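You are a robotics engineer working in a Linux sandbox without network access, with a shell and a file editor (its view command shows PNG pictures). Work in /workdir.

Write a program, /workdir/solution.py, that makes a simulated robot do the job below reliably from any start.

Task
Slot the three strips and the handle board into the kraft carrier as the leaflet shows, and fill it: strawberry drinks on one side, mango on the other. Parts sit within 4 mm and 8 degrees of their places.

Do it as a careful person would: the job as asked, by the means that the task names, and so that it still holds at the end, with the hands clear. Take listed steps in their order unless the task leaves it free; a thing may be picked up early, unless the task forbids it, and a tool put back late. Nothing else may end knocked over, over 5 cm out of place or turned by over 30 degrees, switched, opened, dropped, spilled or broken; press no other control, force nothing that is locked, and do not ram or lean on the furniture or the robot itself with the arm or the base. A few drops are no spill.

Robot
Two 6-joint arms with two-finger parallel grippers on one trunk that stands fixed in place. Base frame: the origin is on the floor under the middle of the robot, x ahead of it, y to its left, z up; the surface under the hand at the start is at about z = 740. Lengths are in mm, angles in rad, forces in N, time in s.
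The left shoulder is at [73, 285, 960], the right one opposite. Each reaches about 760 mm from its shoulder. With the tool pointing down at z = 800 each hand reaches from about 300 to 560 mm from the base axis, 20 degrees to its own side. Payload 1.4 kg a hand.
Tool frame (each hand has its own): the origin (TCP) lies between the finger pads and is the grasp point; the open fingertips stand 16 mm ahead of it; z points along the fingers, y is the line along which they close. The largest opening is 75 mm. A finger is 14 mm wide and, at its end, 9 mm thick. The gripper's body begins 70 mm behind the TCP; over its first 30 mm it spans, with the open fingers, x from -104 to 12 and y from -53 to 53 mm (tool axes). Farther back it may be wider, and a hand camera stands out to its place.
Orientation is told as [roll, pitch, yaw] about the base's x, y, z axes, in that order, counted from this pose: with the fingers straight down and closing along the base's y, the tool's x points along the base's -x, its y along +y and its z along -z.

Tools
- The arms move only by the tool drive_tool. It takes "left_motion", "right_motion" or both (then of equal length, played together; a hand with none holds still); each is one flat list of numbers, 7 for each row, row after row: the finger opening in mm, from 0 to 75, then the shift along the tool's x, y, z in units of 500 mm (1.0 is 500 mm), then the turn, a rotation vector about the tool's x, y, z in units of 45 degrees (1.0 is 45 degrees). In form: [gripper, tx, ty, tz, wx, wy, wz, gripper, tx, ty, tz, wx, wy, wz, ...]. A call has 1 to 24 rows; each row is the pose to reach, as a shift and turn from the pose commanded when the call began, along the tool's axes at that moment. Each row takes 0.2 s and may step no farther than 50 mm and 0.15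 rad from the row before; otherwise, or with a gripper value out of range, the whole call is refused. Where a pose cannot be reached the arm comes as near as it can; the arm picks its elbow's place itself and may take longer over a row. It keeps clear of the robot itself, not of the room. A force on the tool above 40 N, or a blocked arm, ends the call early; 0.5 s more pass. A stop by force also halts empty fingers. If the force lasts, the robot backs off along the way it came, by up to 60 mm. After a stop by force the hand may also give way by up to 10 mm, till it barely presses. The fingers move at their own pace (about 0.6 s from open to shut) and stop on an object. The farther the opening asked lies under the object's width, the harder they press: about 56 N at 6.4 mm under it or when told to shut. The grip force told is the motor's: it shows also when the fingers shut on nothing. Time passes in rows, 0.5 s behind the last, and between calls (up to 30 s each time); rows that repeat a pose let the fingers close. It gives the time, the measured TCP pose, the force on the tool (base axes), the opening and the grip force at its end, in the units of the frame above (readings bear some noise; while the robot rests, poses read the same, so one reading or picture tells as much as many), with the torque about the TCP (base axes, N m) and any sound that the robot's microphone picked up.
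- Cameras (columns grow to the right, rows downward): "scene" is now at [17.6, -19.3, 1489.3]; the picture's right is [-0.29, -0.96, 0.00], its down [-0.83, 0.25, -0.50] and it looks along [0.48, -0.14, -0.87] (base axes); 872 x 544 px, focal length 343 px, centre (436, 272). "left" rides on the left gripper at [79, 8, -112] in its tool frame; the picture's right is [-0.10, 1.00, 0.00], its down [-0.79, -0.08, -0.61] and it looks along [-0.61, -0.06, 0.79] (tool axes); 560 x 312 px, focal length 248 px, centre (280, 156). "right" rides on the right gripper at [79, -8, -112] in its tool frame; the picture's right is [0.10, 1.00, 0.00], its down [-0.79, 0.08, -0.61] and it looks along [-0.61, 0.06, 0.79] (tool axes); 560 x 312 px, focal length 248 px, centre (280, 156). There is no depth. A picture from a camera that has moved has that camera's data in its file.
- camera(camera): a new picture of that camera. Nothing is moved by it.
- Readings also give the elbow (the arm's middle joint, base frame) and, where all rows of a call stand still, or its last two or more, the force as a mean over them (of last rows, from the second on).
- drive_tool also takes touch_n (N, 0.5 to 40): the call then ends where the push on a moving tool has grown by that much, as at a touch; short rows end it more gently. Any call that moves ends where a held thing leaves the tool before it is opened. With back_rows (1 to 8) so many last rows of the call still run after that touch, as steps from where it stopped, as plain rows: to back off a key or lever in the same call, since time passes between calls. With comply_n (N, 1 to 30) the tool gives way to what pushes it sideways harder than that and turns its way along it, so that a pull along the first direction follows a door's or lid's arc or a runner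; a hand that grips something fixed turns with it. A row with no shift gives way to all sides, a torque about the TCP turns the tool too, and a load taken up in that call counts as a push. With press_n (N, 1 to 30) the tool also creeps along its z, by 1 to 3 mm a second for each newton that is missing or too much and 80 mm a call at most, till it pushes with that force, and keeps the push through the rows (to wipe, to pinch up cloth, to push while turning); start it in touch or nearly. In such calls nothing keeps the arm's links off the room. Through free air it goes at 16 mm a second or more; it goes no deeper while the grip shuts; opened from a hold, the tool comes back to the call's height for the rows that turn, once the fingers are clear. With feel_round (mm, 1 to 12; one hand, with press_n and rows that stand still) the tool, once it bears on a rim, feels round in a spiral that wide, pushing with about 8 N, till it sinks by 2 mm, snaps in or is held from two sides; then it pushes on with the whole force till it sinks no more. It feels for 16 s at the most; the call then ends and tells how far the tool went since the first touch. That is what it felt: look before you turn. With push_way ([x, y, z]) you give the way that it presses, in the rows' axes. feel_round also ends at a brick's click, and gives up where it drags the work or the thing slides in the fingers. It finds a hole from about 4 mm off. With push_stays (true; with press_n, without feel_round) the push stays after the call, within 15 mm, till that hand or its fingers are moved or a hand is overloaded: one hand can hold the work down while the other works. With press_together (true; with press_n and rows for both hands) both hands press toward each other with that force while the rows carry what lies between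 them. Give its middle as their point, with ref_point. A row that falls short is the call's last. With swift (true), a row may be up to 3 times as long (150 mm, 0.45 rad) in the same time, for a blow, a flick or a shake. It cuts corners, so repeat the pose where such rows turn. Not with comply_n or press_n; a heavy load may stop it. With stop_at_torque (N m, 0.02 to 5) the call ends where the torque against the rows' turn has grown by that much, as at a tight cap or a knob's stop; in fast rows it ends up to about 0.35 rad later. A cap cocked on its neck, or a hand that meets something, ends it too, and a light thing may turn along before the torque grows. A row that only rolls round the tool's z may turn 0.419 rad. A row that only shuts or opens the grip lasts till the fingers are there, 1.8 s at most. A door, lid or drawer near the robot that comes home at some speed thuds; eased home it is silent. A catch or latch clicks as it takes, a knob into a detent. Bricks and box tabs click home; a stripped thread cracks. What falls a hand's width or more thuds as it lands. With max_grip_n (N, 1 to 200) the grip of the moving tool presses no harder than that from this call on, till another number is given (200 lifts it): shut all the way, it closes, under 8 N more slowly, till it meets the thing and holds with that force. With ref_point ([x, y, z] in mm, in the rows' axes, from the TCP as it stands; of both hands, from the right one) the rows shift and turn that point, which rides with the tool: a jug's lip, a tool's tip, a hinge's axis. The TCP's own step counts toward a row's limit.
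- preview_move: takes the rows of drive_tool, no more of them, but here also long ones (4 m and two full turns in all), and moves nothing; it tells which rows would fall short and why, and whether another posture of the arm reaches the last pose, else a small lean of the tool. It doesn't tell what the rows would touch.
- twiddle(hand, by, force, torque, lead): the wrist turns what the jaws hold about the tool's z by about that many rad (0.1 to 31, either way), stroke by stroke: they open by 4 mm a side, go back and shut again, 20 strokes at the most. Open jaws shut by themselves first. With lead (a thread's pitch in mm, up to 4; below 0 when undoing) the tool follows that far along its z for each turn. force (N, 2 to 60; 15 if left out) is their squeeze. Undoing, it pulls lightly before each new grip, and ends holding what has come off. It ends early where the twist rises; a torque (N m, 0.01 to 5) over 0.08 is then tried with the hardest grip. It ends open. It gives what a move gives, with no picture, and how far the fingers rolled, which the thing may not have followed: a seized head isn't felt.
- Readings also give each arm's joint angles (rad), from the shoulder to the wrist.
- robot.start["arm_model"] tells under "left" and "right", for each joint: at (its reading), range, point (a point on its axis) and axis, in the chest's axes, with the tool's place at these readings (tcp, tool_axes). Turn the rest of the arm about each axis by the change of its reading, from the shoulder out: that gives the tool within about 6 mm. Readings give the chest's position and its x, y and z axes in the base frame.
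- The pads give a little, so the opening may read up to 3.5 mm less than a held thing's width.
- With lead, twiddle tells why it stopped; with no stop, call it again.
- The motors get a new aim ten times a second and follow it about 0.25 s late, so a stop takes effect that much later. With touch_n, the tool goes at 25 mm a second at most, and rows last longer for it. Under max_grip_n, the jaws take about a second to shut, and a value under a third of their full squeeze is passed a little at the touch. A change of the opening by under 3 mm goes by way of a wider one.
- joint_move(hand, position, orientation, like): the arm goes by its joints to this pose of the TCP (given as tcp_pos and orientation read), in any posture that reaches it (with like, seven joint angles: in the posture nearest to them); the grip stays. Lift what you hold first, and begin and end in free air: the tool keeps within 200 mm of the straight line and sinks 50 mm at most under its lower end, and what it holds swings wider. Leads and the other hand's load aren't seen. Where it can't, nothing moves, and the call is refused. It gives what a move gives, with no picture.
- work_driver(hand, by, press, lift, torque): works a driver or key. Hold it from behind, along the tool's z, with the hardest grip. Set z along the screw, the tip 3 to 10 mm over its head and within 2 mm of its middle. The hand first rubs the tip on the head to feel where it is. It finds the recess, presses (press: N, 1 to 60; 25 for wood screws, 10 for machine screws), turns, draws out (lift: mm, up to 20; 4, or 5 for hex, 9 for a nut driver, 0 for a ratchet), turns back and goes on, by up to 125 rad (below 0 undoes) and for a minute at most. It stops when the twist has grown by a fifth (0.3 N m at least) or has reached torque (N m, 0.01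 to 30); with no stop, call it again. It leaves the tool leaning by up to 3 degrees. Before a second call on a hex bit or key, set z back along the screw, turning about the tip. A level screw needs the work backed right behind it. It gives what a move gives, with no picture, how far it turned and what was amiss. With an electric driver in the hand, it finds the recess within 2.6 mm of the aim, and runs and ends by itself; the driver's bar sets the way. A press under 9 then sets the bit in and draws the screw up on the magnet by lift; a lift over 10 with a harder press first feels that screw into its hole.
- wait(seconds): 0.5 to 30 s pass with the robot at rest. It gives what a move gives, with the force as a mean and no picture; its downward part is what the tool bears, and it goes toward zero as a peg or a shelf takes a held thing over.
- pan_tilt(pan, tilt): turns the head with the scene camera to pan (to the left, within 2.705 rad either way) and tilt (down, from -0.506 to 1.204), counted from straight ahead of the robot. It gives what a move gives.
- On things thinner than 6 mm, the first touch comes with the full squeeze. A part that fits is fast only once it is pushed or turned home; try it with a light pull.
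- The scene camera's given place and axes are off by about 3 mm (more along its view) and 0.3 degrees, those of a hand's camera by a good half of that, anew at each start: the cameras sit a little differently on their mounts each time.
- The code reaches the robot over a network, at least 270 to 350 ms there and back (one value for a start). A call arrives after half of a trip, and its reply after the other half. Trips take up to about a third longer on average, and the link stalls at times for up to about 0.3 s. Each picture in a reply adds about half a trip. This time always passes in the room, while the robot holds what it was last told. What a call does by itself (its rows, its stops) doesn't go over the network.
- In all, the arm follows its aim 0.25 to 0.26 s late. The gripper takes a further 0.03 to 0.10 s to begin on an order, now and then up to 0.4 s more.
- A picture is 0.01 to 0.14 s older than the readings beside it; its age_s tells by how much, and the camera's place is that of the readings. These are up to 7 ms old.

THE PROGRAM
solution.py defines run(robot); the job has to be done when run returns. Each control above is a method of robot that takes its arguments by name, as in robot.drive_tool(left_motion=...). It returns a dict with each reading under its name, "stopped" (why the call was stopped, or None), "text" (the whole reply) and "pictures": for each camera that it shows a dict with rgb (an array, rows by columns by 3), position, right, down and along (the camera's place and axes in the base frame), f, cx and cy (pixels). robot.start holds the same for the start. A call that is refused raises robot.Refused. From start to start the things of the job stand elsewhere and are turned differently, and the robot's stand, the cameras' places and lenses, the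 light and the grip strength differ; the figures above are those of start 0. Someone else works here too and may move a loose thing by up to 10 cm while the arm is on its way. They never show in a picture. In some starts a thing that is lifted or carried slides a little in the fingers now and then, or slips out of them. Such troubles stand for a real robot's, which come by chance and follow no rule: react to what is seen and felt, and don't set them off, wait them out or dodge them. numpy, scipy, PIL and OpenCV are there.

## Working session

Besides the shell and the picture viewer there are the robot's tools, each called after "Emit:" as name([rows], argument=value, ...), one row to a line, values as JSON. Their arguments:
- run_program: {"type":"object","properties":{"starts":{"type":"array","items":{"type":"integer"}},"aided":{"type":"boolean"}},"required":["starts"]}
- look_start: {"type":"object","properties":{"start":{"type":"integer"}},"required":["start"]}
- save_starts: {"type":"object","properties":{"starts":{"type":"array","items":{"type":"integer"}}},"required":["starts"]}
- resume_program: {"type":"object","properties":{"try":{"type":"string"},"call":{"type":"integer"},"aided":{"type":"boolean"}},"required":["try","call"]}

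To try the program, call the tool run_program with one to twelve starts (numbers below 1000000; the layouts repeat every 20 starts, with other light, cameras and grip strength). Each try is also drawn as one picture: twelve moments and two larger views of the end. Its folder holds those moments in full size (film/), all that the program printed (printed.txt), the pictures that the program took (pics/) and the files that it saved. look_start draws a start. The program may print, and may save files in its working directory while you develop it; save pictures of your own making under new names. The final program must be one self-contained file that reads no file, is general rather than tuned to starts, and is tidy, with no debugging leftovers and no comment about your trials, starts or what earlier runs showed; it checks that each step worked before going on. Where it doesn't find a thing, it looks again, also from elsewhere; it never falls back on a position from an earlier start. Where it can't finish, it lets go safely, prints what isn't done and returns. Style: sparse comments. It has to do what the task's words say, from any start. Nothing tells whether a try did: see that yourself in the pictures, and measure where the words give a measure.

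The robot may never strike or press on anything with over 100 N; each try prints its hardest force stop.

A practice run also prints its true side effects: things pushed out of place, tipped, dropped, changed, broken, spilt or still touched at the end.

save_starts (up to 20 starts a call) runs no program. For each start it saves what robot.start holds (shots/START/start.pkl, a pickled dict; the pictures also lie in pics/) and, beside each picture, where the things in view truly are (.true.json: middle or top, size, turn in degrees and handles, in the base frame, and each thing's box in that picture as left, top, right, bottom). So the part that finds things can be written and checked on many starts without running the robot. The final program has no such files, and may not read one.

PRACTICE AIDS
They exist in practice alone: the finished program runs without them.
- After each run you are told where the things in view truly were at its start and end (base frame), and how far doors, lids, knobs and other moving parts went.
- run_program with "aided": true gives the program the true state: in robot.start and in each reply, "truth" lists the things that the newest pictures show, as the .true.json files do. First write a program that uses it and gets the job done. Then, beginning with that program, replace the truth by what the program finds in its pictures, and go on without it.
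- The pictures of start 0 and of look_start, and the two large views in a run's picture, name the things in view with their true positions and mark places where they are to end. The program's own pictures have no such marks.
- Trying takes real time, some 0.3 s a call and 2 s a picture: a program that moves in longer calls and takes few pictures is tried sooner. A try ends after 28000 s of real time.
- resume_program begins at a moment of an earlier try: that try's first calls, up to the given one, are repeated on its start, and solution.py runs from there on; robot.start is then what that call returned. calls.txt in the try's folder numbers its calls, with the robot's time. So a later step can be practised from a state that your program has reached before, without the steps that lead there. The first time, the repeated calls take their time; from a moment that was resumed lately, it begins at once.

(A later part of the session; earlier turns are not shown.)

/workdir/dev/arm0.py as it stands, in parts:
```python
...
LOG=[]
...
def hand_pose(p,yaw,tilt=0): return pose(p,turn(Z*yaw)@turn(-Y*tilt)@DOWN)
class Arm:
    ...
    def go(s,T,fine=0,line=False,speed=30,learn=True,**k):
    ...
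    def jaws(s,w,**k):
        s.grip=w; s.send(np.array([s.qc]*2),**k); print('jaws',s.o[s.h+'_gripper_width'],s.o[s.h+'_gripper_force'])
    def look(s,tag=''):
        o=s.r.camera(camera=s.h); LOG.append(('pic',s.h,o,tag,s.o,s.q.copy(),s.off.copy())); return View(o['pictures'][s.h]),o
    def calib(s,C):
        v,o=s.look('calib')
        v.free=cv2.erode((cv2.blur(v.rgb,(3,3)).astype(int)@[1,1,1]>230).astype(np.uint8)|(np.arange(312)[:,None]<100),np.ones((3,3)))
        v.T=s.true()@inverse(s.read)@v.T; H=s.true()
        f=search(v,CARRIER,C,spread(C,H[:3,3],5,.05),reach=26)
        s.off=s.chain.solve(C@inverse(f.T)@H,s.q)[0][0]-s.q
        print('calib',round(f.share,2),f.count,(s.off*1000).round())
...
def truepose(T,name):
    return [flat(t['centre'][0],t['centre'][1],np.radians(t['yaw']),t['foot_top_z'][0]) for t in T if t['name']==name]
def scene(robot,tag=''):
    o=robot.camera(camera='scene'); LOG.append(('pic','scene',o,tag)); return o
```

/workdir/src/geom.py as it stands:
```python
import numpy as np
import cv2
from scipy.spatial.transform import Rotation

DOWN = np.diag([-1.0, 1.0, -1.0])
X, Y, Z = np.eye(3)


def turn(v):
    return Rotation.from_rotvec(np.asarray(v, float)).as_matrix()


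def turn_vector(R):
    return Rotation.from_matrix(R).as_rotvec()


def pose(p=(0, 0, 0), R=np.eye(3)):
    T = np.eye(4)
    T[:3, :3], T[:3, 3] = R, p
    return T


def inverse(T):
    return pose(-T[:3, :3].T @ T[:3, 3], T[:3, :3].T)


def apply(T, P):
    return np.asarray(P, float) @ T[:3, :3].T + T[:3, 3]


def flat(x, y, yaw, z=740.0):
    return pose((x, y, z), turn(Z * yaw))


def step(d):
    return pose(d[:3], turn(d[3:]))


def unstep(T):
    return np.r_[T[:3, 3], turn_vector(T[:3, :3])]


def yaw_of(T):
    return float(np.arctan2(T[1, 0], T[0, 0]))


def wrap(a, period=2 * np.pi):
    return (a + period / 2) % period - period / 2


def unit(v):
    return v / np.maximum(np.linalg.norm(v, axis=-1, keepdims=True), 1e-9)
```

View /workdir/tmp/a.png

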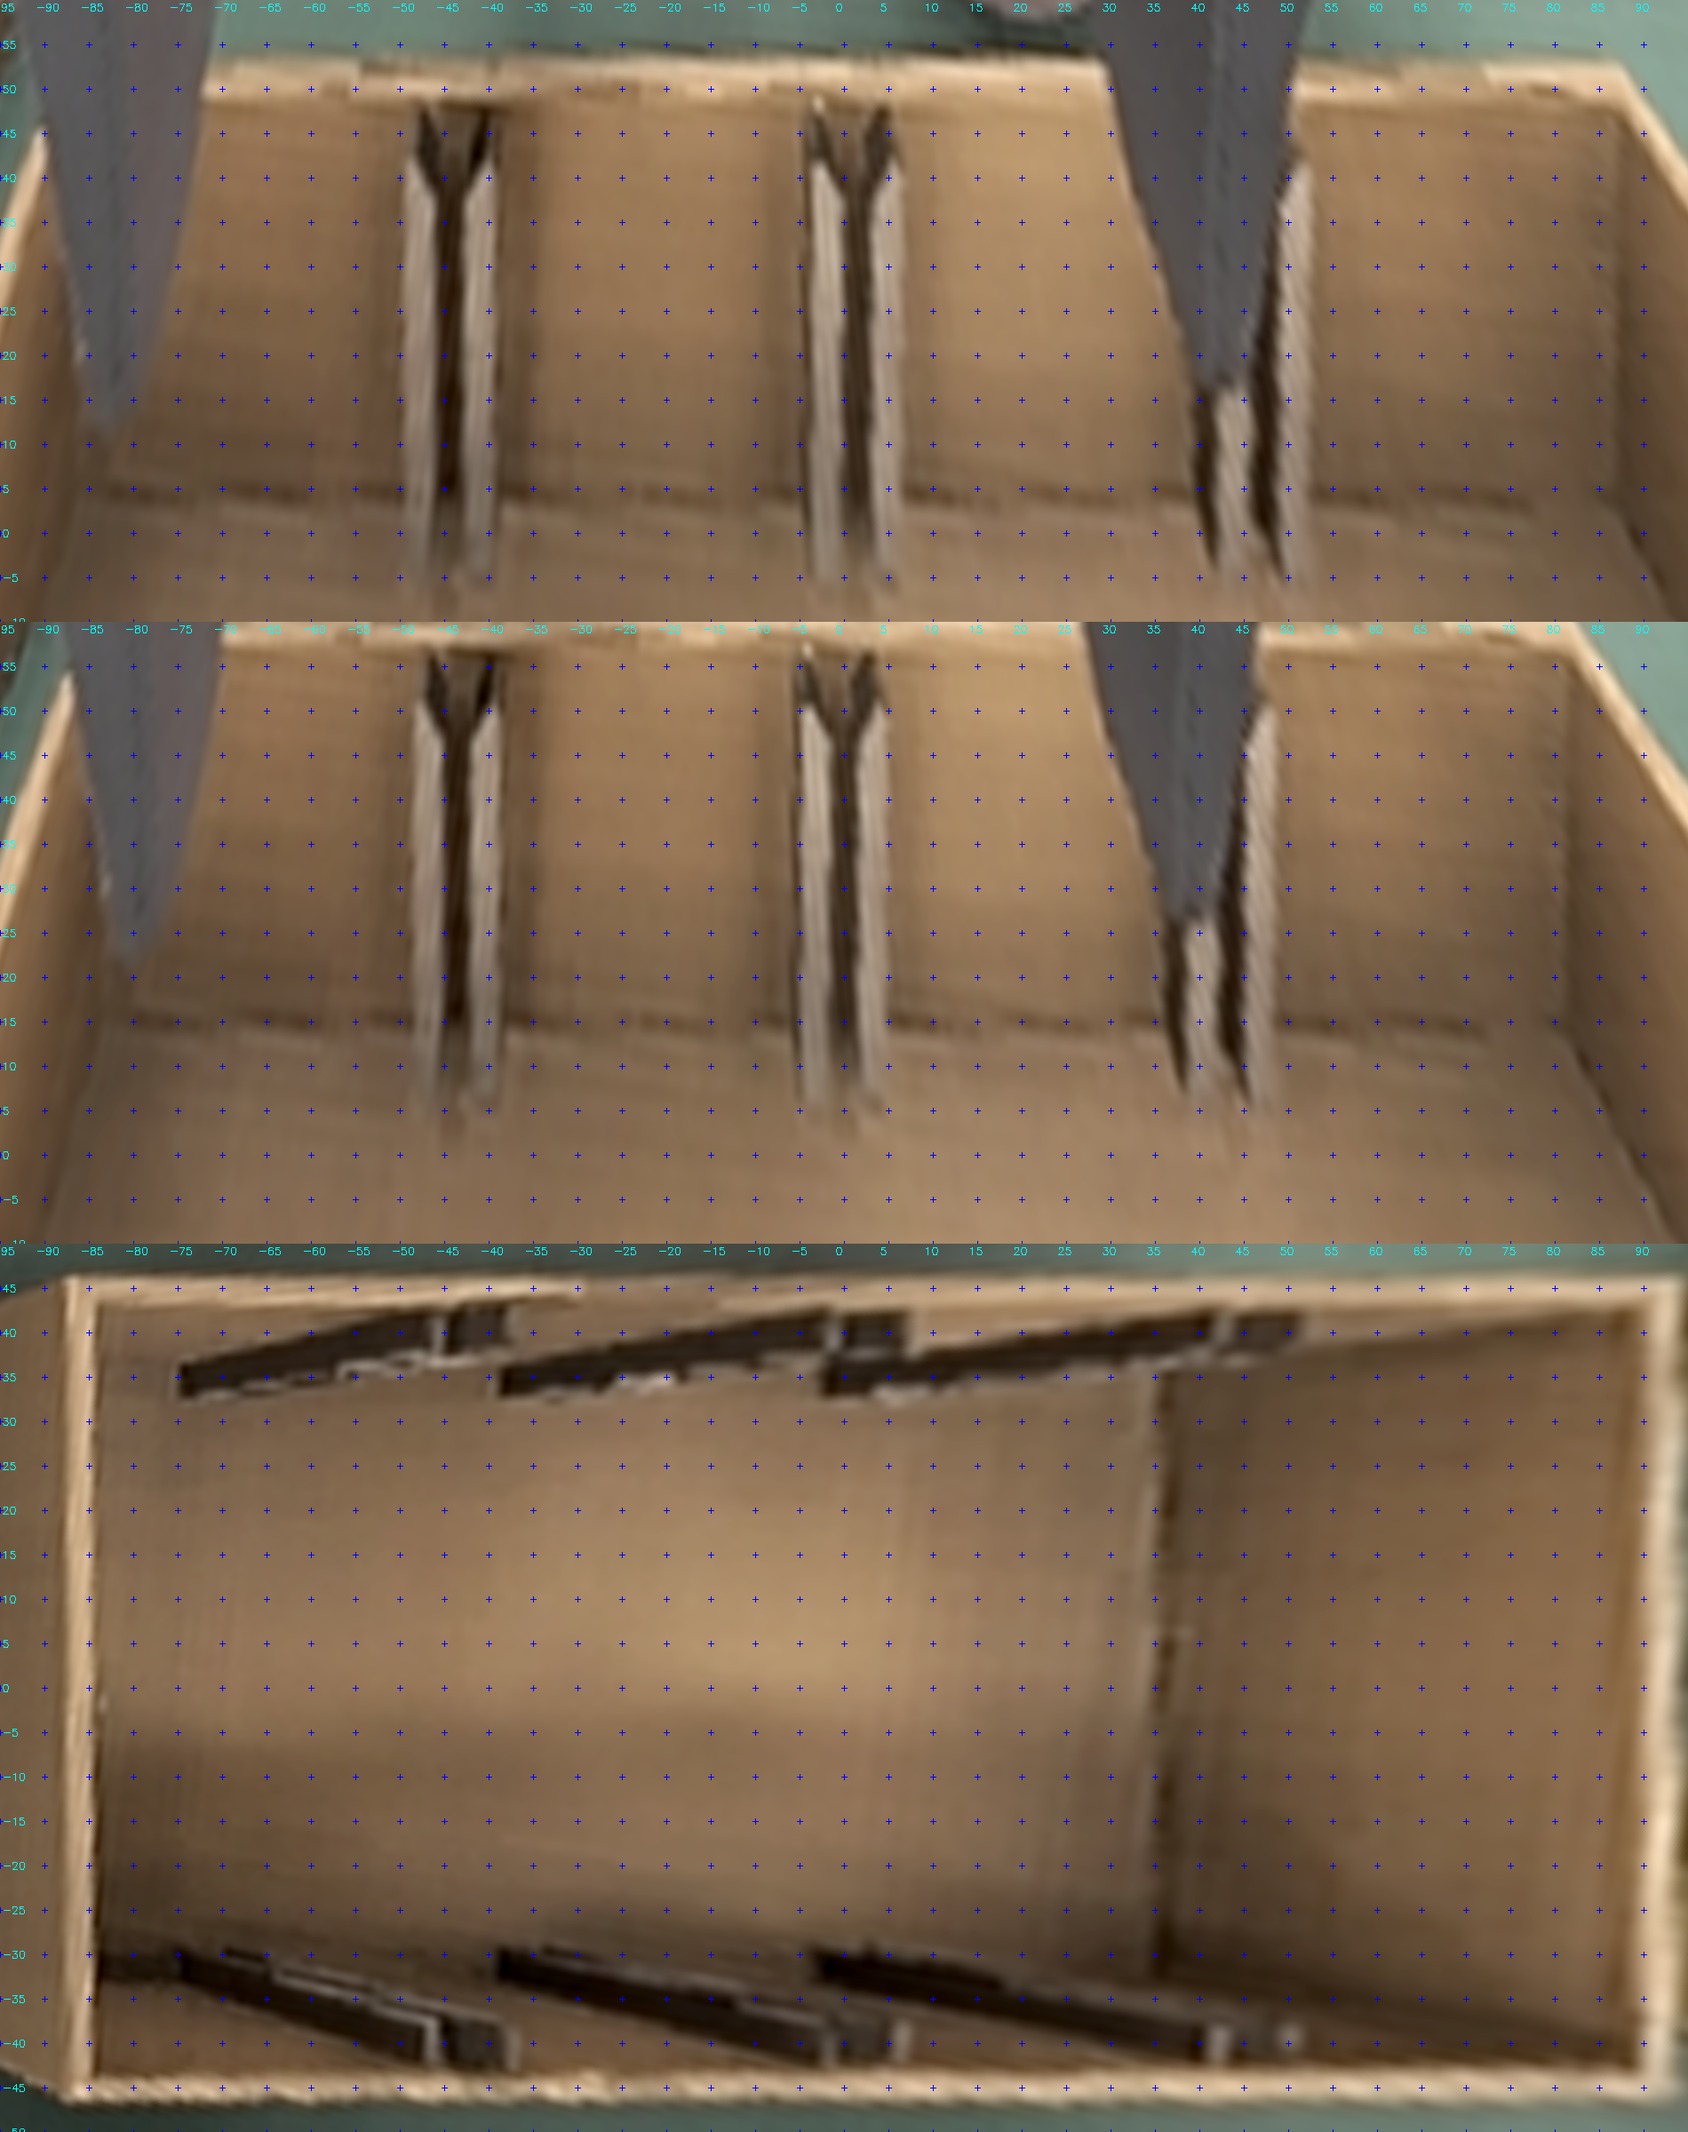

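View /workdir/tmp/b.png

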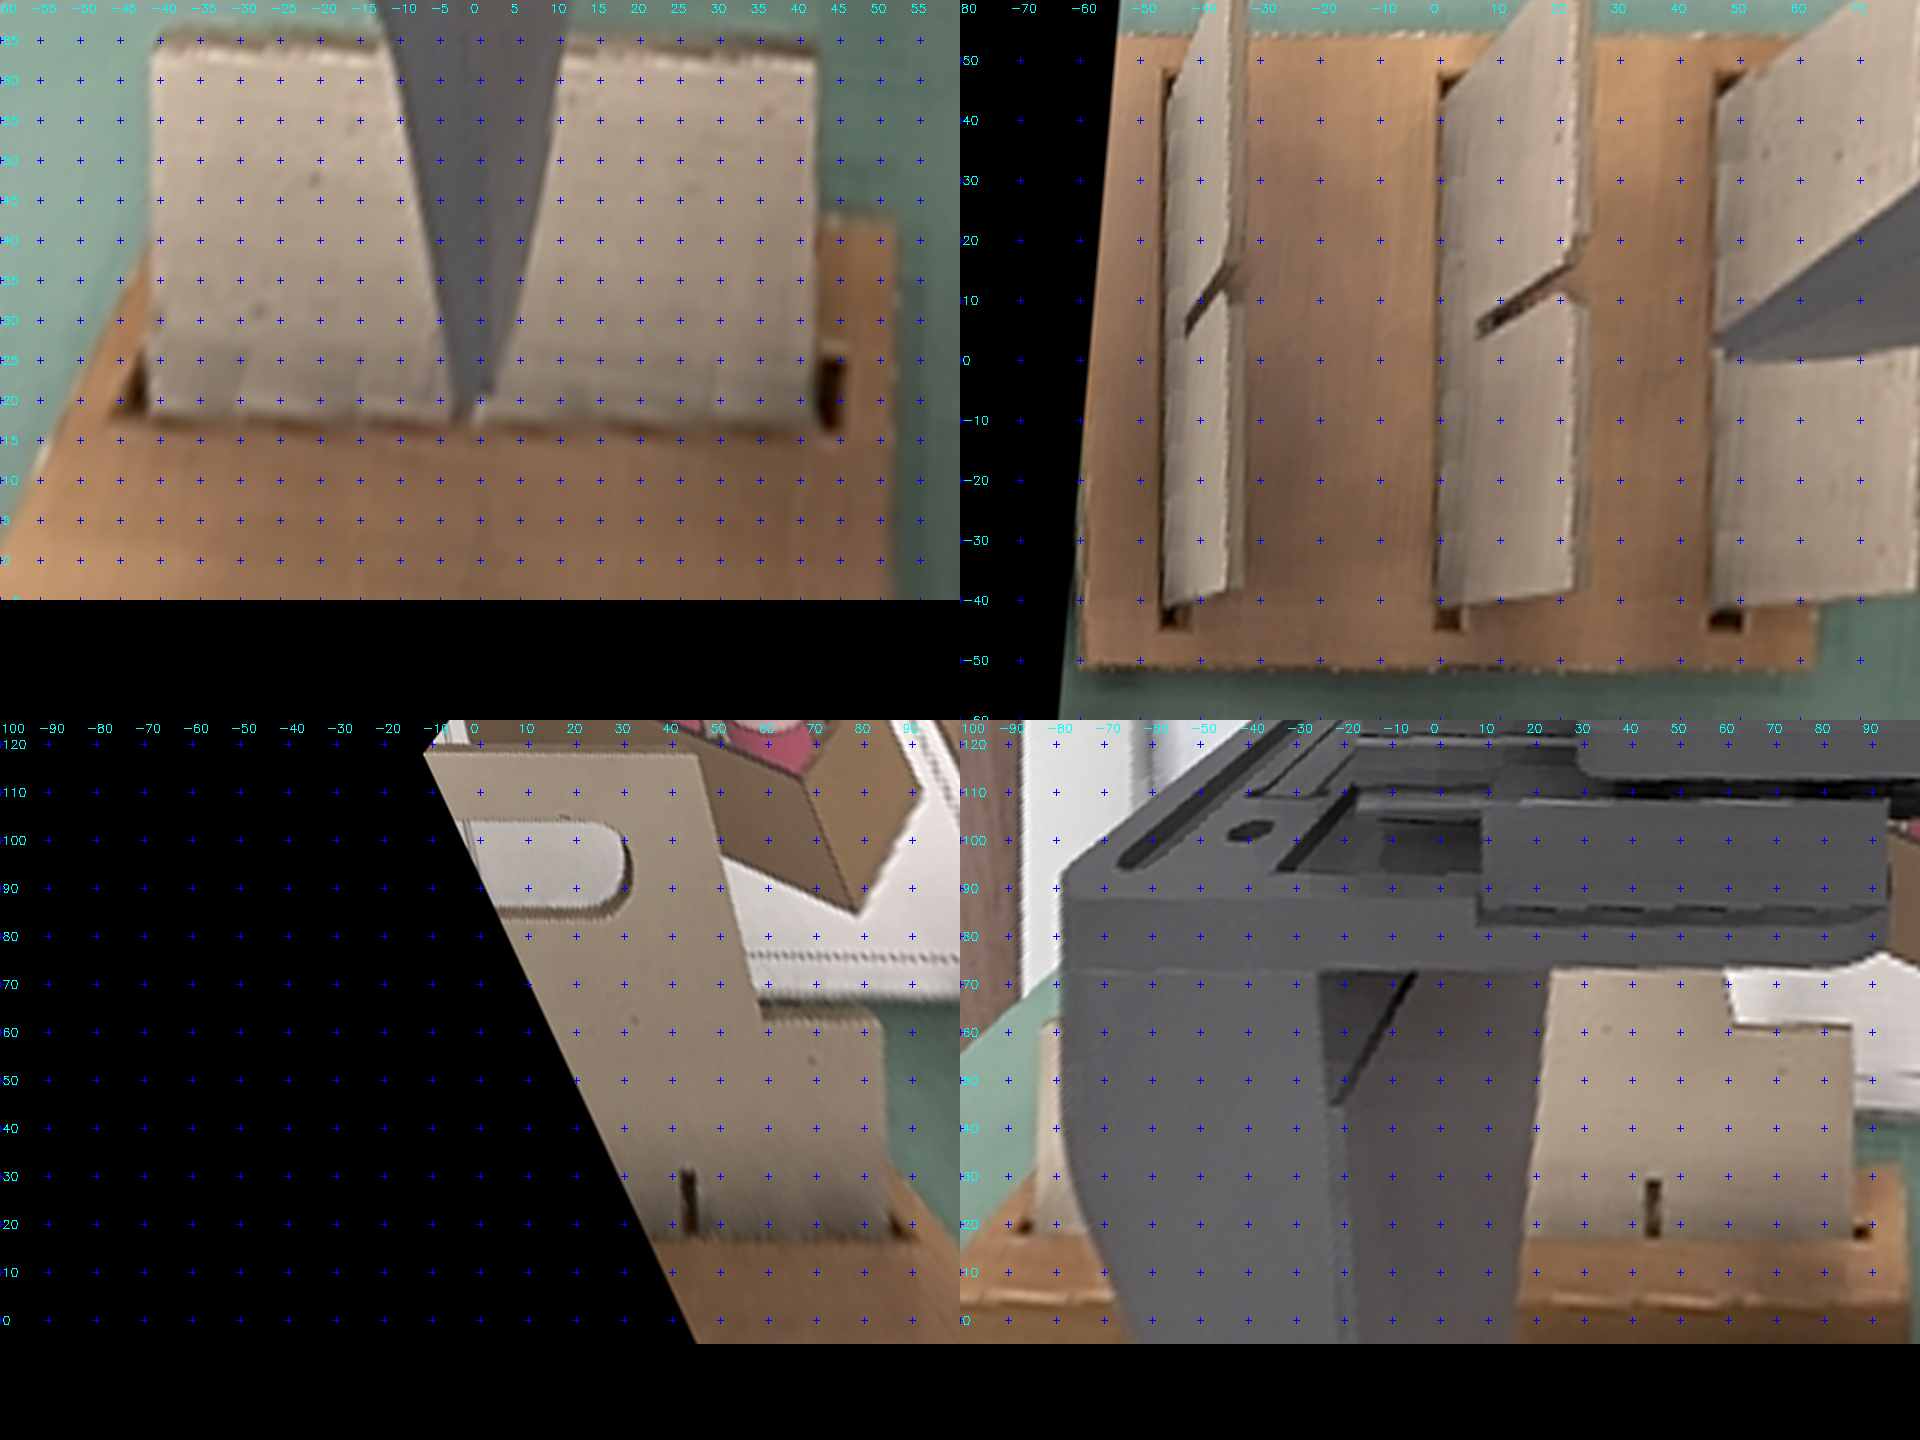

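```bash
cd /workdir; cat > dev/e4.py <<'EOF'
def things(o,name,near):
    t=min((t for t in o['truth'] if t['name']==name),key=lambda t:np.linalg.norm(np.array(t['centre'])-near))
    print('   truth',name,t['centre'],t['yaw'],t['tilt']); return t
def push(A,T,depths):
    for d in depths:
        A.go(pose((0,0,-d))@T,line=True,speed=5,learn=False)
        o=A.o; print('   push',d,o[A.h+'_wrist_force'],[l for l in o['text'].split('\n') if 'sound' in l.lower() or 'click' in l.lower()], set(o)-set(A.r.start))
def run(robot):
    np.set_printoptions(suppress=True,linewidth=200)
    LOG.append(('start',None,robot.start))
    L,R=Arm(robot,'left'),Arm(robot,'right'); D=np.radians
    C=truepose(robot.start['truth'],'kraft drinks carrier')[0]
    L.go(hand_pose((300,60,900),0)); L.calib(C)
    R.go(hand_pose((290,-120,900),D(60),D(20))); R.calib(C)
    for k,x in enumerate((270,315,360)):
        L.go(hand_pose((x,135,890),D(-90),D(15)),fine=1); L.calib(C)
        L.grip=20
        L.go(hand_pose((x,175,825),D(-90),D(15)),fine=1)
        L.go(hand_pose((x,175,795),D(-90),D(15)),fine=3,line=True)
        L.jaws(0); 
        L.go(hand_pose((x,175,875),D(-90),D(15)),line=True)
        S=C@pose((43*(k-1),0,0))
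        G=S@hand_pose((0,10,51+3),D(90),D(15))
        L.go(pose((0,0,60))@G,fine=1); L.calib(C)
        L.go(pose((0,0,55))@G,fine=3); v,o=L.look('hover'); t=things(o,'cross strip',S[:3,3]+[0,0,80]); print('slot',S[:3,3])
        G[:2,3]+=S[:2,3]-t['centre'][:2]
        L.go(pose((0,0,51))@G,fine=3); v,o=R.look('hover'); things(o,'cross strip',S[:3,3]+[0,0,80])
        push(L,G,[-46,-42,-36,-25,-12,-4,0,4,8,14])
        v,o=L.look('in'); things(o,'cross strip',S[:3,3]); things(o,'kraft drinks carrier',S[:3,3])
        L.go(G); L.jaws(15); L.go(pose((0,0,70))@G,line=True)
        v,o=L.look('out'); things(o,'cross strip',S[:3,3]); things(o,'kraft drinks carrier',S[:3,3]); C=truepose(o['truth'],'kraft drinks carrier')[0]
    L.go(hand_pose((300,120,900),D(-90),D(15)),fine=1); L.calib(C)
    L.go(hand_pose((380,130,900),D(0),D(15))); L.look('board')
    L.grip=25
    L.go(hand_pose((438,130,890),D(-90),D(15)),fine=1); L.look('board')
    L.go(hand_pose((438,130,853),D(-90),D(15)),fine=3,line=True); L.look('board')
    L.jaws(0)
    L.go(hand_pose((438,130,925),D(-90),D(15)),line=True); L.look('board')
    G=C@hand_pose((0,0,112),0,D(15))
    L.go(pose((0,0,70))@G,fine=1); L.calib(C); R.look('board')
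    R.go(hand_pose((230,-120,900),D(10),D(15))); R.look('board')
    R.go(hand_pose((220,-130,880),D(0),D(30))); R.look('board'); scene(robot)
    R.go(hand_pose((250,-170,930),D(0),D(10))); R.look('board')
    L.go(pose((0,0,62))@G,fine=3); v,o=L.look('hover'); t=things(o,'handle board',C[:3,3]); print(C[:3,3])
    G[:2,3]+=C[:2,3]-t['centre'][:2]
    L.go(pose((0,0,58))@G,fine=3); v,o=R.look('hover'); things(o,'handle board',C[:3,3])
    push(L,G,[-52,-46,-40,-32,-25,-12,-4,0,4,8,14])
    v,o=L.look('in'); things(o,'handle board',S[:3,3]); things(o,'kraft drinks carrier',S[:3,3])
    L.go(G); L.jaws(25); L.go(pose((0,0,60))@G,line=True)
    L.go(hand_pose((290,150,920),D(-45),D(10))); L.look('done')
    L.go(hand_pose((290,250,950),0)); R.look('done'); scene(robot)
    pickle.dump(LOG,open('log.pkl','wb'))
EOF
cat src/geom.py src/chain.py src/vis.py dev/arm0.py dev/e4.py > solution.py
```

```text
(no output)
```

Emit:
run_program(starts=[1], aided=true)

```text
start 1: the program crashed; ended at 114 s after 79 calls; force stops 0; side effects: none; picture: runs/006_start1/film.png
truly, at the start (base frame, mm): kraft drinks carrier middle [290.0, 20.0, 765.0], turned -91.0 degrees; cross strip middle [270.0, 185.0, 771.0], turned -90.0 degrees; cross strip middle [315.0, 185.0, 771.0], turned -90.0 degrees; cross strip middle [360.0, 185.0, 771.0], turned -90.0 degrees; handle board middle [437.0, 130.0, 798.0], turned -90.0 degrees; strawberry drink middle [392.0, -19.0, 782.0], turned 147.0 degrees; strawberry drink middle [410.0, -266.0, 782.0], turned 19.0 degrees; strawberry drink middle [249.0, -268.0, 782.0], turned -4.0 degrees; strawberry drink middle [426.0, -92.0, 782.0], turned -103.0 degrees; mango drink middle [257.0, -146.0, 782.0], turned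 -68.0 degrees; mango drink middle [332.0, -158.0, 782.0], turned -66.0 degrees; mango drink middle [335.0, -273.0, 782.0], turned -16.0 degrees; mango drink middle [406.0, -153.0, 782.0], turned 4.0 degrees; narrow hub middle [415.0, -400.0, 793.0], turned -90.0 degrees; double-sided tape roll middle [295.0, -375.0, 752.0], turned -90.0 degrees; leaflet middle [578.0, -7.0, 873.0], turned -90.0 degrees
truly, at the end (base frame, mm): kraft drinks carrier middle [295.0, 20.0, 765.0], turned -91.0 degrees; cross strip middle [296.0, 63.0, 771.0], turned -1.0 degrees; cross strip middle [295.0, 43.0, 767.0], turned -1.0 degrees; cross strip middle [360.0, 185.0, 771.0], turned -90.0 degrees; handle board middle [437.0, 130.0, 798.0], turned -90.0 degrees; strawberry drink middle [392.0, -19.0, 782.0], turned 147.0 degrees; strawberry drink middle [410.0, -266.0, 782.0], turned 19.0 degrees; strawberry drink middle [249.0, -268.0, 782.0], turned -4.0 degrees; strawberry drink middle [426.0, -92.0, 782.0], turned -103.0 degrees; mango drink middle [257.0, -146.0, 782.0], turned -68.0 degrees; mango drink middle [332.0, -158.0, 782.0], turned -66.0 degrees; mango drink middle [335.0, -273.0, 782.0], turned -16.0 degrees; mango drink middle [406.0, -153.0, 782.0], turned 4.0 degrees; leaflet middle [578.0, -7.0, 873.0], turned -90.0 degrees; double-sided tape roll middle [295.0, -375.0, 752.0], turned -90.0 degrees; narrow hub middle [415.0, -400.0, 793.0], turned -90.0 degrees
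the tool's z of"}
left go [296.  15. 798.] its 0 err [  7.1 -12.2   4.1] [0.  0.1 1.6] bias [ 13.  16. -13.  -2.  21. 132.] band [11. 20. 14.  4. 22. 83.]
   push -4 [-0.6, 0.2, -0.7] [] {"left joints allow a turn about the tool's z of"}
left go [296.  15. 794.] its 0 err [  5.8 -14.    2.5] [ 0.6 -0.4  1.5] bias [ 13.  16. -13.  -2.  21. 132.] band [11. 20. 14.  4. 22. 83.]
   push 0 [-0.6, 0.4, 0.4] [] {"left joints allow a turn about the tool's z of"}
left go [296.  15. 790.] its 0 err [  7.4 -12.7   3.4] [0.3 0.1 1.7] bias [ 13.  16. -13.  -2.  21. 132.] band [11. 20. 14.  4. 22. 83.]
   push 4 [0.9, 1.2, 2.0] [] {"left joints allow a turn about the tool's z of"}
left go [296.  15. 786.] its 0 err [  8.2 -12.7   6.9] [0.2 0.1 1.5] bias [ 13.  16. -13.  -2.  21. 132.] band [11. 20. 14.  4. 22. 83.]
   push 8 [-0.7, 1.2, 3.7] [] {"left joints allow a turn about the tool's z of"}
left go [296.  15. 780.] its 0 err [ 10.2 -12.4  12.5] [0.2 0.2 1.6] bias [ 13.  16. -13.  -2.  21. 132.] band [11. 20. 14.  4. 22. 83.]
   push 14 [-1.1, 0.7, 8.1] [] {"left joints allow a turn about the tool's z of"}
   truth cross strip [295.0, 28.0, 771.0] 1.0 0
   truth kraft drinks carrier [294.0, 20.0, 765.0] -91.0 0
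left go [296.  15. 794.] its 0 err [  6.6 -11.7  -0.3] [0.  0.2 1.6] bias [ 13.  16. -13.  -2.  21. 132.] band [11. 20. 14.  4. 22. 83.]
jaws 15.0 0.0
left go [296.  15. 864.] its 0 err [  6.4 -12.6  -7.2] [-0.1 -0.1  1.9] bias [ 13.  20. -24.   8.  21. 132.] band [11. 18. 21. 10. 22. 83.]
   truth cross strip [295.0, 43.0, 767.0] -1.0 33
   truth kraft drinks carrier [295.0, 20.0, 765.0] -91.0 0
Traceback (most recent call last):
  File "solution.py", line 414, in run
    L.go(hand_pose((x,135,890),D(-90),D(15)),fine=1); L.calib(C)
    ~~~~^^^^^^^^^^^^^^^^^^^^^^^^^^^^^^^^^^^^^^^^^^^^
  File "solution.py", line 374, in go
    s.send(qs+s.bias+sg*s.band,**k)
    ~~~~~~^^^^^^^^^^^^^^^^^^^^^^^^^
  File "solution.py", line 361, in send
    o=s.r.drive_tool(**{s.h+'_motion':[float(x) for x in rows]},**k)
Refused: row 1 steps farther than a row can; nothing moved
```

```bash
cd /workdir; sed 's/{"left joints allow a turn about the tool.s z of"}//' runs/006_start1/printed.txt | cut -c1-190 | head -75
```

```text
left go [300.  60. 900.] its 0 err [ 0.1 -1.4 -1.1] [0.1 0.  0.1] bias [ 1.  0. -2.  1. -0.  0.] band [ 5. 11.  6.  4.  8.  7.]
calib 0.75 231 [  2. -22.  26.  -3. -21.  51.]
right go [ 290. -120.  900.] its 0 err [-0.4 -0.3  0.4] [ 0.1  0.2 -0. ] bias [ 0.  1. -1.  0.  1.  0.] band [ 5. 10.  6.  5.  7.  7.]
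calib 0.8 57 [ -2.  25.  -9.  15.  27. -52.]
left go [270. 135. 890.] its 1 err [-0.3  2.  -0.4] [-0.3 -0.2  0. ] bias [ 0.  1. -2.  0. -0. -0.] band [ 4. 11.  6.  4.  8.  6.]
calib 0.77 110 [-24. -29.  34.  -7. -17.  27.]
left go [270. 175. 825.] its 1 err [-0.4 -0.2  0.4] [ 0.  -0.2  0. ] bias [ 0.  1. -2.  0. -1. -0.] band [ 4. 11.  6.  4.  8.  6.]
left go [270. 175. 795.] its 2 err [-0.1  0.4  0. ] [-0.1 -0.1 -0.2] bias [-0.  1. -0. -2. -1.  0.] band [ 4. 10.  7.  5.  8.  6.]
jaws 1.2 58.0
left go [270. 175. 875.] its 0 err [-1.4  0.3 -0.2] [-0.2  0.  -0. ] bias [ 1.  0. -1. -3. -1.  0.] band [ 3. 10.  7.  5.  8.  6.]
left go [301.  63. 854.] its 1 err [-0.4  0.2 -0.4] [-0.  -0.1  0.1] bias [ 2.  1. -2. -0.  1.  1.] band [ 3. 11.  8.  3.  9.  6.]
calib 0.68 237 [-10. -17.  28.  -6. -30.  41.]
left go [301.  63. 849.] its 2 err [-0.1  0.5 -0.1] [ 0.  -0.1 -0. ] bias [ 1.  1.  0. -1. -0.  1.] band [ 4. 11. 10.  4.  8.  6.]
   truth cross strip [289.0, 62.0, 825.0] -1.0 1
slot [290.75045348  62.99345089 740.        ]
left go [302.  64. 845.] its 3 err [ 0.  -0.1 -0.3] [-0.   0.  -0.2] bias [ 0.  0. -0. -1. -0.  1.] band [ 4. 10.  8.  4.  8.  6.]
   truth cross strip [291.0, 64.0, 821.0] -1.0 0
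left go [302.  64. 840.] its 0 err [0.4 0.3 0.9] [-0.3  0.2  0.1] bias [ 0.  0. -0. -1. -0.  1.] band [ 4. 10.  8.  4.  8.  6.]
   push -46 [0.5, -0.9, 0.7] [] 
left go [302.  64. 836.] its 0 err [-0.7 -0.1 -0.6] [ 0.2 -0.2  0. ] bias [ 0.  0. -0. -1. -0.  1.] band [ 4. 10.  8.  4.  8.  6.]
   push -42 [0.3, 0.0, 0.5] [] 
left go [302.  64. 830.] its 0 err [-0.8 -0.1  0.6] [ 0.2 -0.1 -0.3] bias [ 0.  0. -0. -1. -0.  1.] band [ 4. 10.  8.  4.  8.  6.]
   push -36 [0.5, -0.2, 0.2] [] 
left go [302.  64. 819.] its 0 err [-1.1  0.  -0.3] [ 0.1 -0.5 -0. ] bias [ 0.  0. -0. -1. -0.  1.] band [ 4. 10.  8.  4.  8.  6.]
   push -25 [0.2, 0.3, 1.0] [] 
left go [302.  64. 806.] its 0 err [-0.9  0.3 -0.2] [ 0.1 -0.2 -0.1] bias [ 0.  0. -0. -1. -0.  1.] band [ 4. 10.  8.  4.  8.  6.]
   push -12 [-0.4, -0.1, 0.9] [] 
left go [302.  64. 798.] its 0 err [-0.8 -0.4  0.2] [ 0.2 -0.3 -0.1] bias [ 0.  0. -0. -1. -0.  1.] band [ 4. 10.  8.  4.  8.  6.]
   push -4 [0.0, -0.6, 1.6] [] 
left go [302.  64. 794.] its 0 err [-0.8  0.1  1.8] [ 0.2 -0.3 -0.1] bias [ 0.  0. -0. -1. -0.  1.] band [ 4. 10.  8.  4.  8.  6.]
   push 0 [0.0, 0.4, 3.8] [] 
left go [302.  64. 790.] its 0 err [ 0.6 -0.3  5.4] [ 0.2 -0.3 -0.1] bias [ 0.  0. -0. -1. -0.  1.] band [ 4. 10.  8.  4.  8.  6.]
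   push 4 [-0.3, 1.1, 5.2] [] 
left go [302.  64. 786.] its 0 err [1.4 0.7 9. ] [ 0.1 -0.2 -0.1] bias [ 0.  0. -0. -1. -0.  1.] band [ 4. 10.  8.  4.  8.  6.]
   push 8 [-1.7, 0.7, 9.3] [] 
left go [302.  64. 780.] its 0 err [ 3.5  0.6 14. ] [ 0.1 -0.  -0. ] bias [ 0.  0. -0. -1. -0.  1.] band [ 4. 10.  8.  4.  8.  6.]
   push 14 [-1.7, 2.3, 11.8] [] 
   truth cross strip [292.0, 63.0, 771.0] -1.0 0
   truth kraft drinks carrier [290.0, 20.0, 765.0] -91.0 0
left go [302.  64. 794.] its 0 err [0.7 0.9 1.3] [-0.2  0.  -0. ] bias [ 0.  0. -0. -1. -0.  1.] band [ 4. 10.  8.  4.  8.  6.]
jaws 15.0 0.0
left go [302.  64. 864.] its 0 err [ 0.1 -0.2  0.1] [ 0.1 -0.1 -0.1] bias [ 0. -0.  0. -2. -0.  1.] band [ 4. 11.  8.  3.  8.  6.]
   truth cross strip [292.0, 63.0, 771.0] -1.0 0
   truth kraft drinks carrier [290.0, 20.0, 765.0] -91.0 0
left go [315. 135. 890.] its 1 err [-0.8  0.6 -0.6] [-0.2  0.  -0.1] bias [ 0. -0.  0. -1. -1.  1.] band [ 4. 11.  8.  4.  8.  6.]
calib 0.83 81 [-19. -28.  36.  -9. -18.  32.]
left go [315. 175. 825.] its 1 err [-0.6  0.6 -0.4] [-0.3 -0.1 -0.1] bias [ 1. -0.  0. -2. -1.  1.] band [ 4. 11.  8.  4.  8.  6.]
left go [315. 175. 795.] its 3 err [-0.3  0.1 -0.1] [0.1 0.1 0. ] bias [ 1. -0. -1. -3. -1.  1.] band [ 4. 11.  7.  5.  8.  5.]
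jaws 0.8 57.7
left go [315. 175. 875.] its 0 err [ 0.  -0.7  0.9] [ 0.3 -0.2 -0.2] bias [ 1.  0. -1. -3. -2.  1.] band [ 4. 10.  7.  5.  7.  5.]
left go [300.  20. 854.] its 1 err [ -0.8 -12.7   2.3] [-0.7 -1.2 -6. ] bias [  8.  12. -13.  -3.  13.  68.] band [ 8. 17. 14.  5. 16. 45.]
calib 0.7 212 [ -9. -19.  36.  -9. -29.  49.]
left go [300.  20. 849.] its 3 err [ 3.5 -5.3 -0.2] [-0.2 -0.3 -0.1] bias [ 13.  16. -13.  -2.  21. 113.] band [11. 20. 14.  4. 22. 72.]
   truth cross strip [294.0, 25.0, 826.0] -1.0 1
slot [290.  20. 740.]
left go [296.  15. 845.] its 3 err [ 7.3 -8.3  2.4] [-0.2 -0.3  1.1] bias [ 13.  16. -13.  -2.  21. 132.] band [11. 20. 14.  4. 22. 83.]
   truth cross strip [294.0, 23.0, 826.0] 1.0 1
left go [296.  15. 840.] its 0 err [  1.1 -17.9  -1.9] [ 1.3 -1.3  1.1] bias [ 13.  16. -13.  -2.  21. 132.] band [11. 20. 14.  4. 22. 83.]
   push -46 [-0.1, 0.9, 3.6] [] 
left go [296.  15. 836.] its 0 err [  4.6 -13.2   0.6] [ 0.7 -0.7  1.4] bias [ 13.  16. -13.  -2.  21. 132.] band [11. 20. 14.  4. 22. 83.]
   push -42 [0.0, 0.0, -0.4] [] 
left go [296.  15. 830.] its 0 err [  8.4 -10.9   4. ] [ 0.2 -0.1  1.6] bias [ 13.  16. -13.  -2.  21. 132.] band [11. 20. 14.  4. 22. 83.]
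   push -36 [0.3, 0.1, 1.1] [] 
left go [296.  15. 819.] its 0 err [  1.4 -19.3  -0.6] [ 1.2 -0.8  1.3] bias [ 13.  16. -13.  -2.  21. 132.] band [11. 20. 14.  4. 22. 83.]
   push -25 [-1.0, 1.7, 0.6] [] 
left go [296.  15. 806.] its 0 err [  4.9 -14.5   1.6] [ 0.7 -0.5  1.3] bias [ 13.  16. -13.  -2.  21. 132.] band [11. 20. 14.  4. 22. 83.]
   push -12 [-1.2, 2.3, -0.5] [] 
left go [296.  15. 798.] its 0 err [  7.1 -12.2   4.1] [0.  0.1 1.6] bias [ 13.  16. -13.  -2.  21. 132.] band [11. 20. 14.  4. 22. 83.]
   push -4 [-0.6, 0.2, -0.7] [] 
left go [296.  15. 794.] its 0 err [  5.8 -14.    2.5] [ 0.6 -0.4  1.5] bias [ 13.  16. -13.  -2.  21. 132.] band [11. 20. 14.  4. 22. 83.]
   push 0 [-0.6, 0.4, 0.4] [] 
left go [296.  15. 790.] its 0 err [  7.4 -12.7   3.4] [0.3 0.1 1.7] bias [ 13.  16. -13.  -2.  21. 132.] band [11. 20. 14.  4. 22. 83.]
   push 4 [0.9, 1.2, 2.0] [] 
left go [296.  15. 786.] its 0 err [  8.2 -12.7   6.9] [0.2 0.1 1.5] bias [ 13.  16. -13.  -2.  21. 132.] band [11. 20. 14.  4. 22. 83.]
   push 8 [-0.7, 1.2, 3.7] [] 
```

```bash
cd /workdir; sed -n 38,58p runs/006_start1/calls.txt; cat > solution.py <<'EOF'
def run(robot):
    print(robot.start['text'])
    print({k:v for k,v in robot.start.items() if k not in ('text','pictures','truth','arm_model')})
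    print(robot.preview_move(left_motion=[0,0,0,0,0,0,0]))
    print({k:v for k,v in robot.preview_move(left_motion=[0,0,-.1,0,0,0,0, 0,0,-.2,0,0,0,0]).items() if k!='truth'})
EOF
```

```text
38 54.5 s drive_tool
39 54.9 s camera
40 59.6 s drive_tool
41 60.7 s drive_tool
42 61.1 s camera
43 63.4 s drive_tool
44 64.5 s drive_tool
45 65.8 s drive_tool
46 66.9 s drive_tool
47 68.0 s drive_tool
48 69.2 s drive_tool
49 70.8 s drive_tool
50 72.5 s drive_tool
51 77.2 s drive_tool
52 78.5 s drive_tool
53 78.9 s camera
54 80.8 s drive_tool
55 82.0 s drive_tool
56 83.1 s drive_tool
57 84.3 s drive_tool
58 84.6 s camera
```

Emit:
resume_program(try="006_start1", call=51)

```text
start 1: the program ran to its end; ended at 76 s after 2 calls; force stops 0; side effects: drinks strip2 is still touched; picture: runs/007_start1/film.png
truly, at the start (base frame, mm): kraft drinks carrier middle [290.0, 20.0, 765.0], turned -91.0 degrees; cross strip middle [270.0, 185.0, 771.0], turned -90.0 degrees; cross strip middle [315.0, 185.0, 771.0], turned -90.0 degrees; cross strip middle [360.0, 185.0, 771.0], turned -90.0 degrees; handle board middle [437.0, 130.0, 798.0], turned -90.0 degrees; strawberry drink middle [392.0, -19.0, 782.0], turned 147.0 degrees; strawberry drink middle [410.0, -266.0, 782.0], turned 19.0 degrees; strawberry drink middle [249.0, -268.0, 782.0], turned -4.0 degrees; strawberry drink middle [426.0, -92.0, 782.0], turned -103.0 degrees; mango drink middle [257.0, -146.0, 782.0], turned -68.0 degrees; mango drink middle [332.0, -158.0, 782.0], turned -66.0 degrees; mango drink middle [335.0, -273.0, 782.0], turned -16.0 degrees; mango drink middle [406.0, -153.0, 782.0], turned 4.0 degrees; narrow hub middle [415.0, -400.0, 793.0], turned -90.0 degrees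; double-sided tape roll middle [295.0, -375.0, 752.0], turned -90.0 degrees; leaflet middle [578.0, -7.0, 873.0], turned -90.0 degrees
truly, at the end (base frame, mm): kraft drinks carrier middle [291.0, 20.0, 765.0], turned -91.0 degrees; cross strip middle [292.0, 63.0, 771.0], turned -1.0 degrees; cross strip middle [287.0, 32.0, 830.0], turned -6.0 degrees; cross strip middle [360.0, 185.0, 771.0], turned -90.0 degrees; handle board middle [437.0, 130.0, 798.0], turned -90.0 degrees; strawberry drink middle [392.0, -19.0, 782.0], turned 147.0 degrees; strawberry drink middle [410.0, -266.0, 782.0], turned 19.0 degrees; strawberry drink middle [249.0, -268.0, 782.0], turned -4.0 degrees; strawberry drink middle [426.0, -92.0, 782.0], turned -103.0 degrees; mango drink middle [257.0, -146.0, 782.0], turned -68.0 degrees; mango drink middle [332.0, -158.0, 782.0], turned -66.0 degrees; mango drink middle [335.0, -273.0, 782.0], turned -16.0 degrees; mango drink middle [406.0, -153.0, 782.0], turned 4.0 degrees; leaflet middle [578.0, -7.0, 873.0], turned -90.0 degrees; double-sided tape roll middle [295.0, -375.0, 752.0], turned -90.0 degrees; narrow hub middle [415.0, -400.0, 793.0], turned -90.0 degrees
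time: 74.8
left_tcp_pos: [302.3, 27.8, 855.4]
left_orientation: [0.033, -0.246, -0.18]
left_wrist_force: [-1.0, 2.4, -0.8]
left_moment: [0.02, 0.02, -0.07]
left_gripper_width: 0.9
left_gripper_force: 57.6
left_joint angles: [0.852, 0.414, 0.0, 1.813, 0.742, 1.751, 0.661]
left_elbow: [143.1, 203.9, 1205.1]
left hand out of reach, approached as far as the arm can: row 19 (row 19: the arm would meet the other arm; short by 4.0 mm and 0.035 rad)
right_tcp_pos: [287.4, -120.0, 899.6]
right_orientation: [0.003, -0.353, 1.052]
right_wrist_force: [0.9, -0.2, 0.0]
right_moment: [0.0, 0.01, -0.03]
right_gripper_width: 74.8
right_gripper_force: 0.1
right_joint angles: [0.646, -0.024, 0.0, 2.171, 0.668, 1.431, -0.384]
right_elbow: [72.3, -293.0, 1222.5]
left joints allow a turn about the tool's z of: [0.0, -1.396]
chest position: [-0.3, -0.0, 960.1]
chest axes: [[1.0, 0.0, 0.0], [0.0, 1.0, 0.0], [0.0, 0.0, 1.0]]
head pan, tilt: [-0.122, 1.126]
{'stopped': None, 'time': 74.8, 'left_tcp_pos': [302.3, 27.8, 855.4], 'left_orientation': [0.033, -0.246, -0.18], 'left_wrist_force': [-1.0, 2.4, -0.8], 'left_moment': [0.02, 0.02, -0.07], 'left_gripper_width': 0.9, 'left_gripper_force': 57.6, 'left_joint angles': [0.852, 0.414, 0.0, 1.813, 0.742, 1.751, 0.661], 'left_elbow': [143.1, 203.9, 1205.1], 'left hand out of reach, approached as far as the arm can': 'row 19 (row 19: the arm would meet the other arm; short by 4.0 mm and 0.035 rad)', 'right_tcp_pos': [287.4, -120.0, 899.6], 'right_orientation': [0.003, -0.353, 1.052], 'right_wrist_force': [0.9, -0.2, 0.0], 'right_moment': [0.0, 0.01, -0.03], 'right_gripper_width': 74.8, 'right_gripper_force': 0.1, 'right_joint angles': [0.646, -0.024, 0.0, 2.171, 0.668, 1.431, -0.384], 'right_elbow': [72.3, -293.0, 1222.5], "left joints allow a turn about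 the tool's z of": [0.0, -1.396], 'chest position': [-0.3, -0.0, 960.1], 'chest axes': [[1.0, 0.0, 0.0], [0.0, 1.0, 0.0], [0.0, 0.0, 1.0]], 'head pan, tilt': [-0.122, 1.126]}
{'stopped': None, 'text': 'every row is in reach', 'every row is in reach': '', 'pictures': {}}
{'stopped': None, 'text': 'left hand would fall short: row 1, 2 (row 1: the arm would meet the other arm; short by 50.0 mm and 0.0 rad; no clear posture reaches the last pose from here)', 'left hand would fall short': 'row 1, 2 (row 1: the arm would meet the other arm; short by 50.0 mm and 0.0 rad; no clear posture reaches the last pose from here)', 'pictures': {}}
```

```bash
cd /workdir; python3 - <<'EOF'
s=open('dev/e4.py').read()
s=s.replace("def run(robot):","def run(robot):\n    try: run2(robot)\n    finally: pickle.dump(LOG,open('log.pkl','wb'))\ndef run2(robot):").replace("    pickle.dump(LOG,open('log.pkl','wb'))\n","")
s=s.replace("R.go(hand_pose((290,-120,900),D(60),D(20))); R.calib(C)","R.go(hand_pose((270,-170,900),D(0),D(10))); R.calib(C); R.jaws(0)")
s=s.replace("R.go(hand_pose((230,-120,900),D(10),D(15)))","R.go(hand_pose((230,-170,900),D(10),D(15)))").replace("(220,-130,880),D(0),D(30)","(200,-150,880),D(20),D(30)")
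s=s.replace(",[l for l in o['text'].split('\\n') if 'sound' in l.lower() or 'click' in l.lower()], set(o)-set(A.r.start))",",{k:o[k] for k in set(o)-set(A.r.start) if 'allow' not in k})")
s=s.replace("[-46,-42,-36,-25,-12,-4,0,4,8,14]","[-46,-40,-25,0,6]")
s+='''
    B=np.array([257,-146,815.]); 
    R.grip=50
    R.go(hand_pose(B+[0,0,60],0,D(35)),fine=1); R.look('bottle')
    R.go(hand_pose(B+[0,0,25],0,D(35)),fine=2); R.look('bottle')
    L.go(hand_pose((250,30,930),D(-30),D(15))); L.look('grip')
    R.go(hand_pose(B+[-5,0,6],0,D(35)),fine=2); R.look('bottle'); L.look('grip')
    R.jaws(0); R.look('bottle')
    R.go(hand_pose(B+[-5,0,80],0,D(35)),line=True); R.look('bottle'); L.look('grip')
    L.go(hand_pose((270,180,900),D(0),D(10))); L.jaws(0)
    G=C@hand_pose((64.5,-21.5-5,4+81),D(90),D(35))
    R.go(pose((0,0,70))@G,fine=2); v,o=R.look('bottle hover'); t=things(o,'mango drink',G[:3,3]+[0,0,30]); L.look('watch')
    G[:2,3]+=apply(C,(64.5,-21.5,0))[:2]-t['centre'][:2]
    R.go(pose((0,0,58))@G,fine=2); v,o=R.look('bottle hover'); t=things(o,'mango drink',G[:3,3]+[0,0,30]); L.look('watch')
    push(R,G,[-50,-42,-25,0,4]); v,o=R.look('in'); L.look('watch'); things(o,'mango drink',G[:3,3])
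    R.go(G); R.jaws(34); R.go(pose((0,0,60))@G,line=True); v,o=R.look('out'); things(o,'mango drink',G[:3,3]); L.look('watch'); scene(robot)
'''
open('dev/e4.py','w').write(s)
EOF
cat src/geom.py src/chain.py src/vis.py dev/arm0.py dev/e4.py > solution.py
```

```text
(no output)
```

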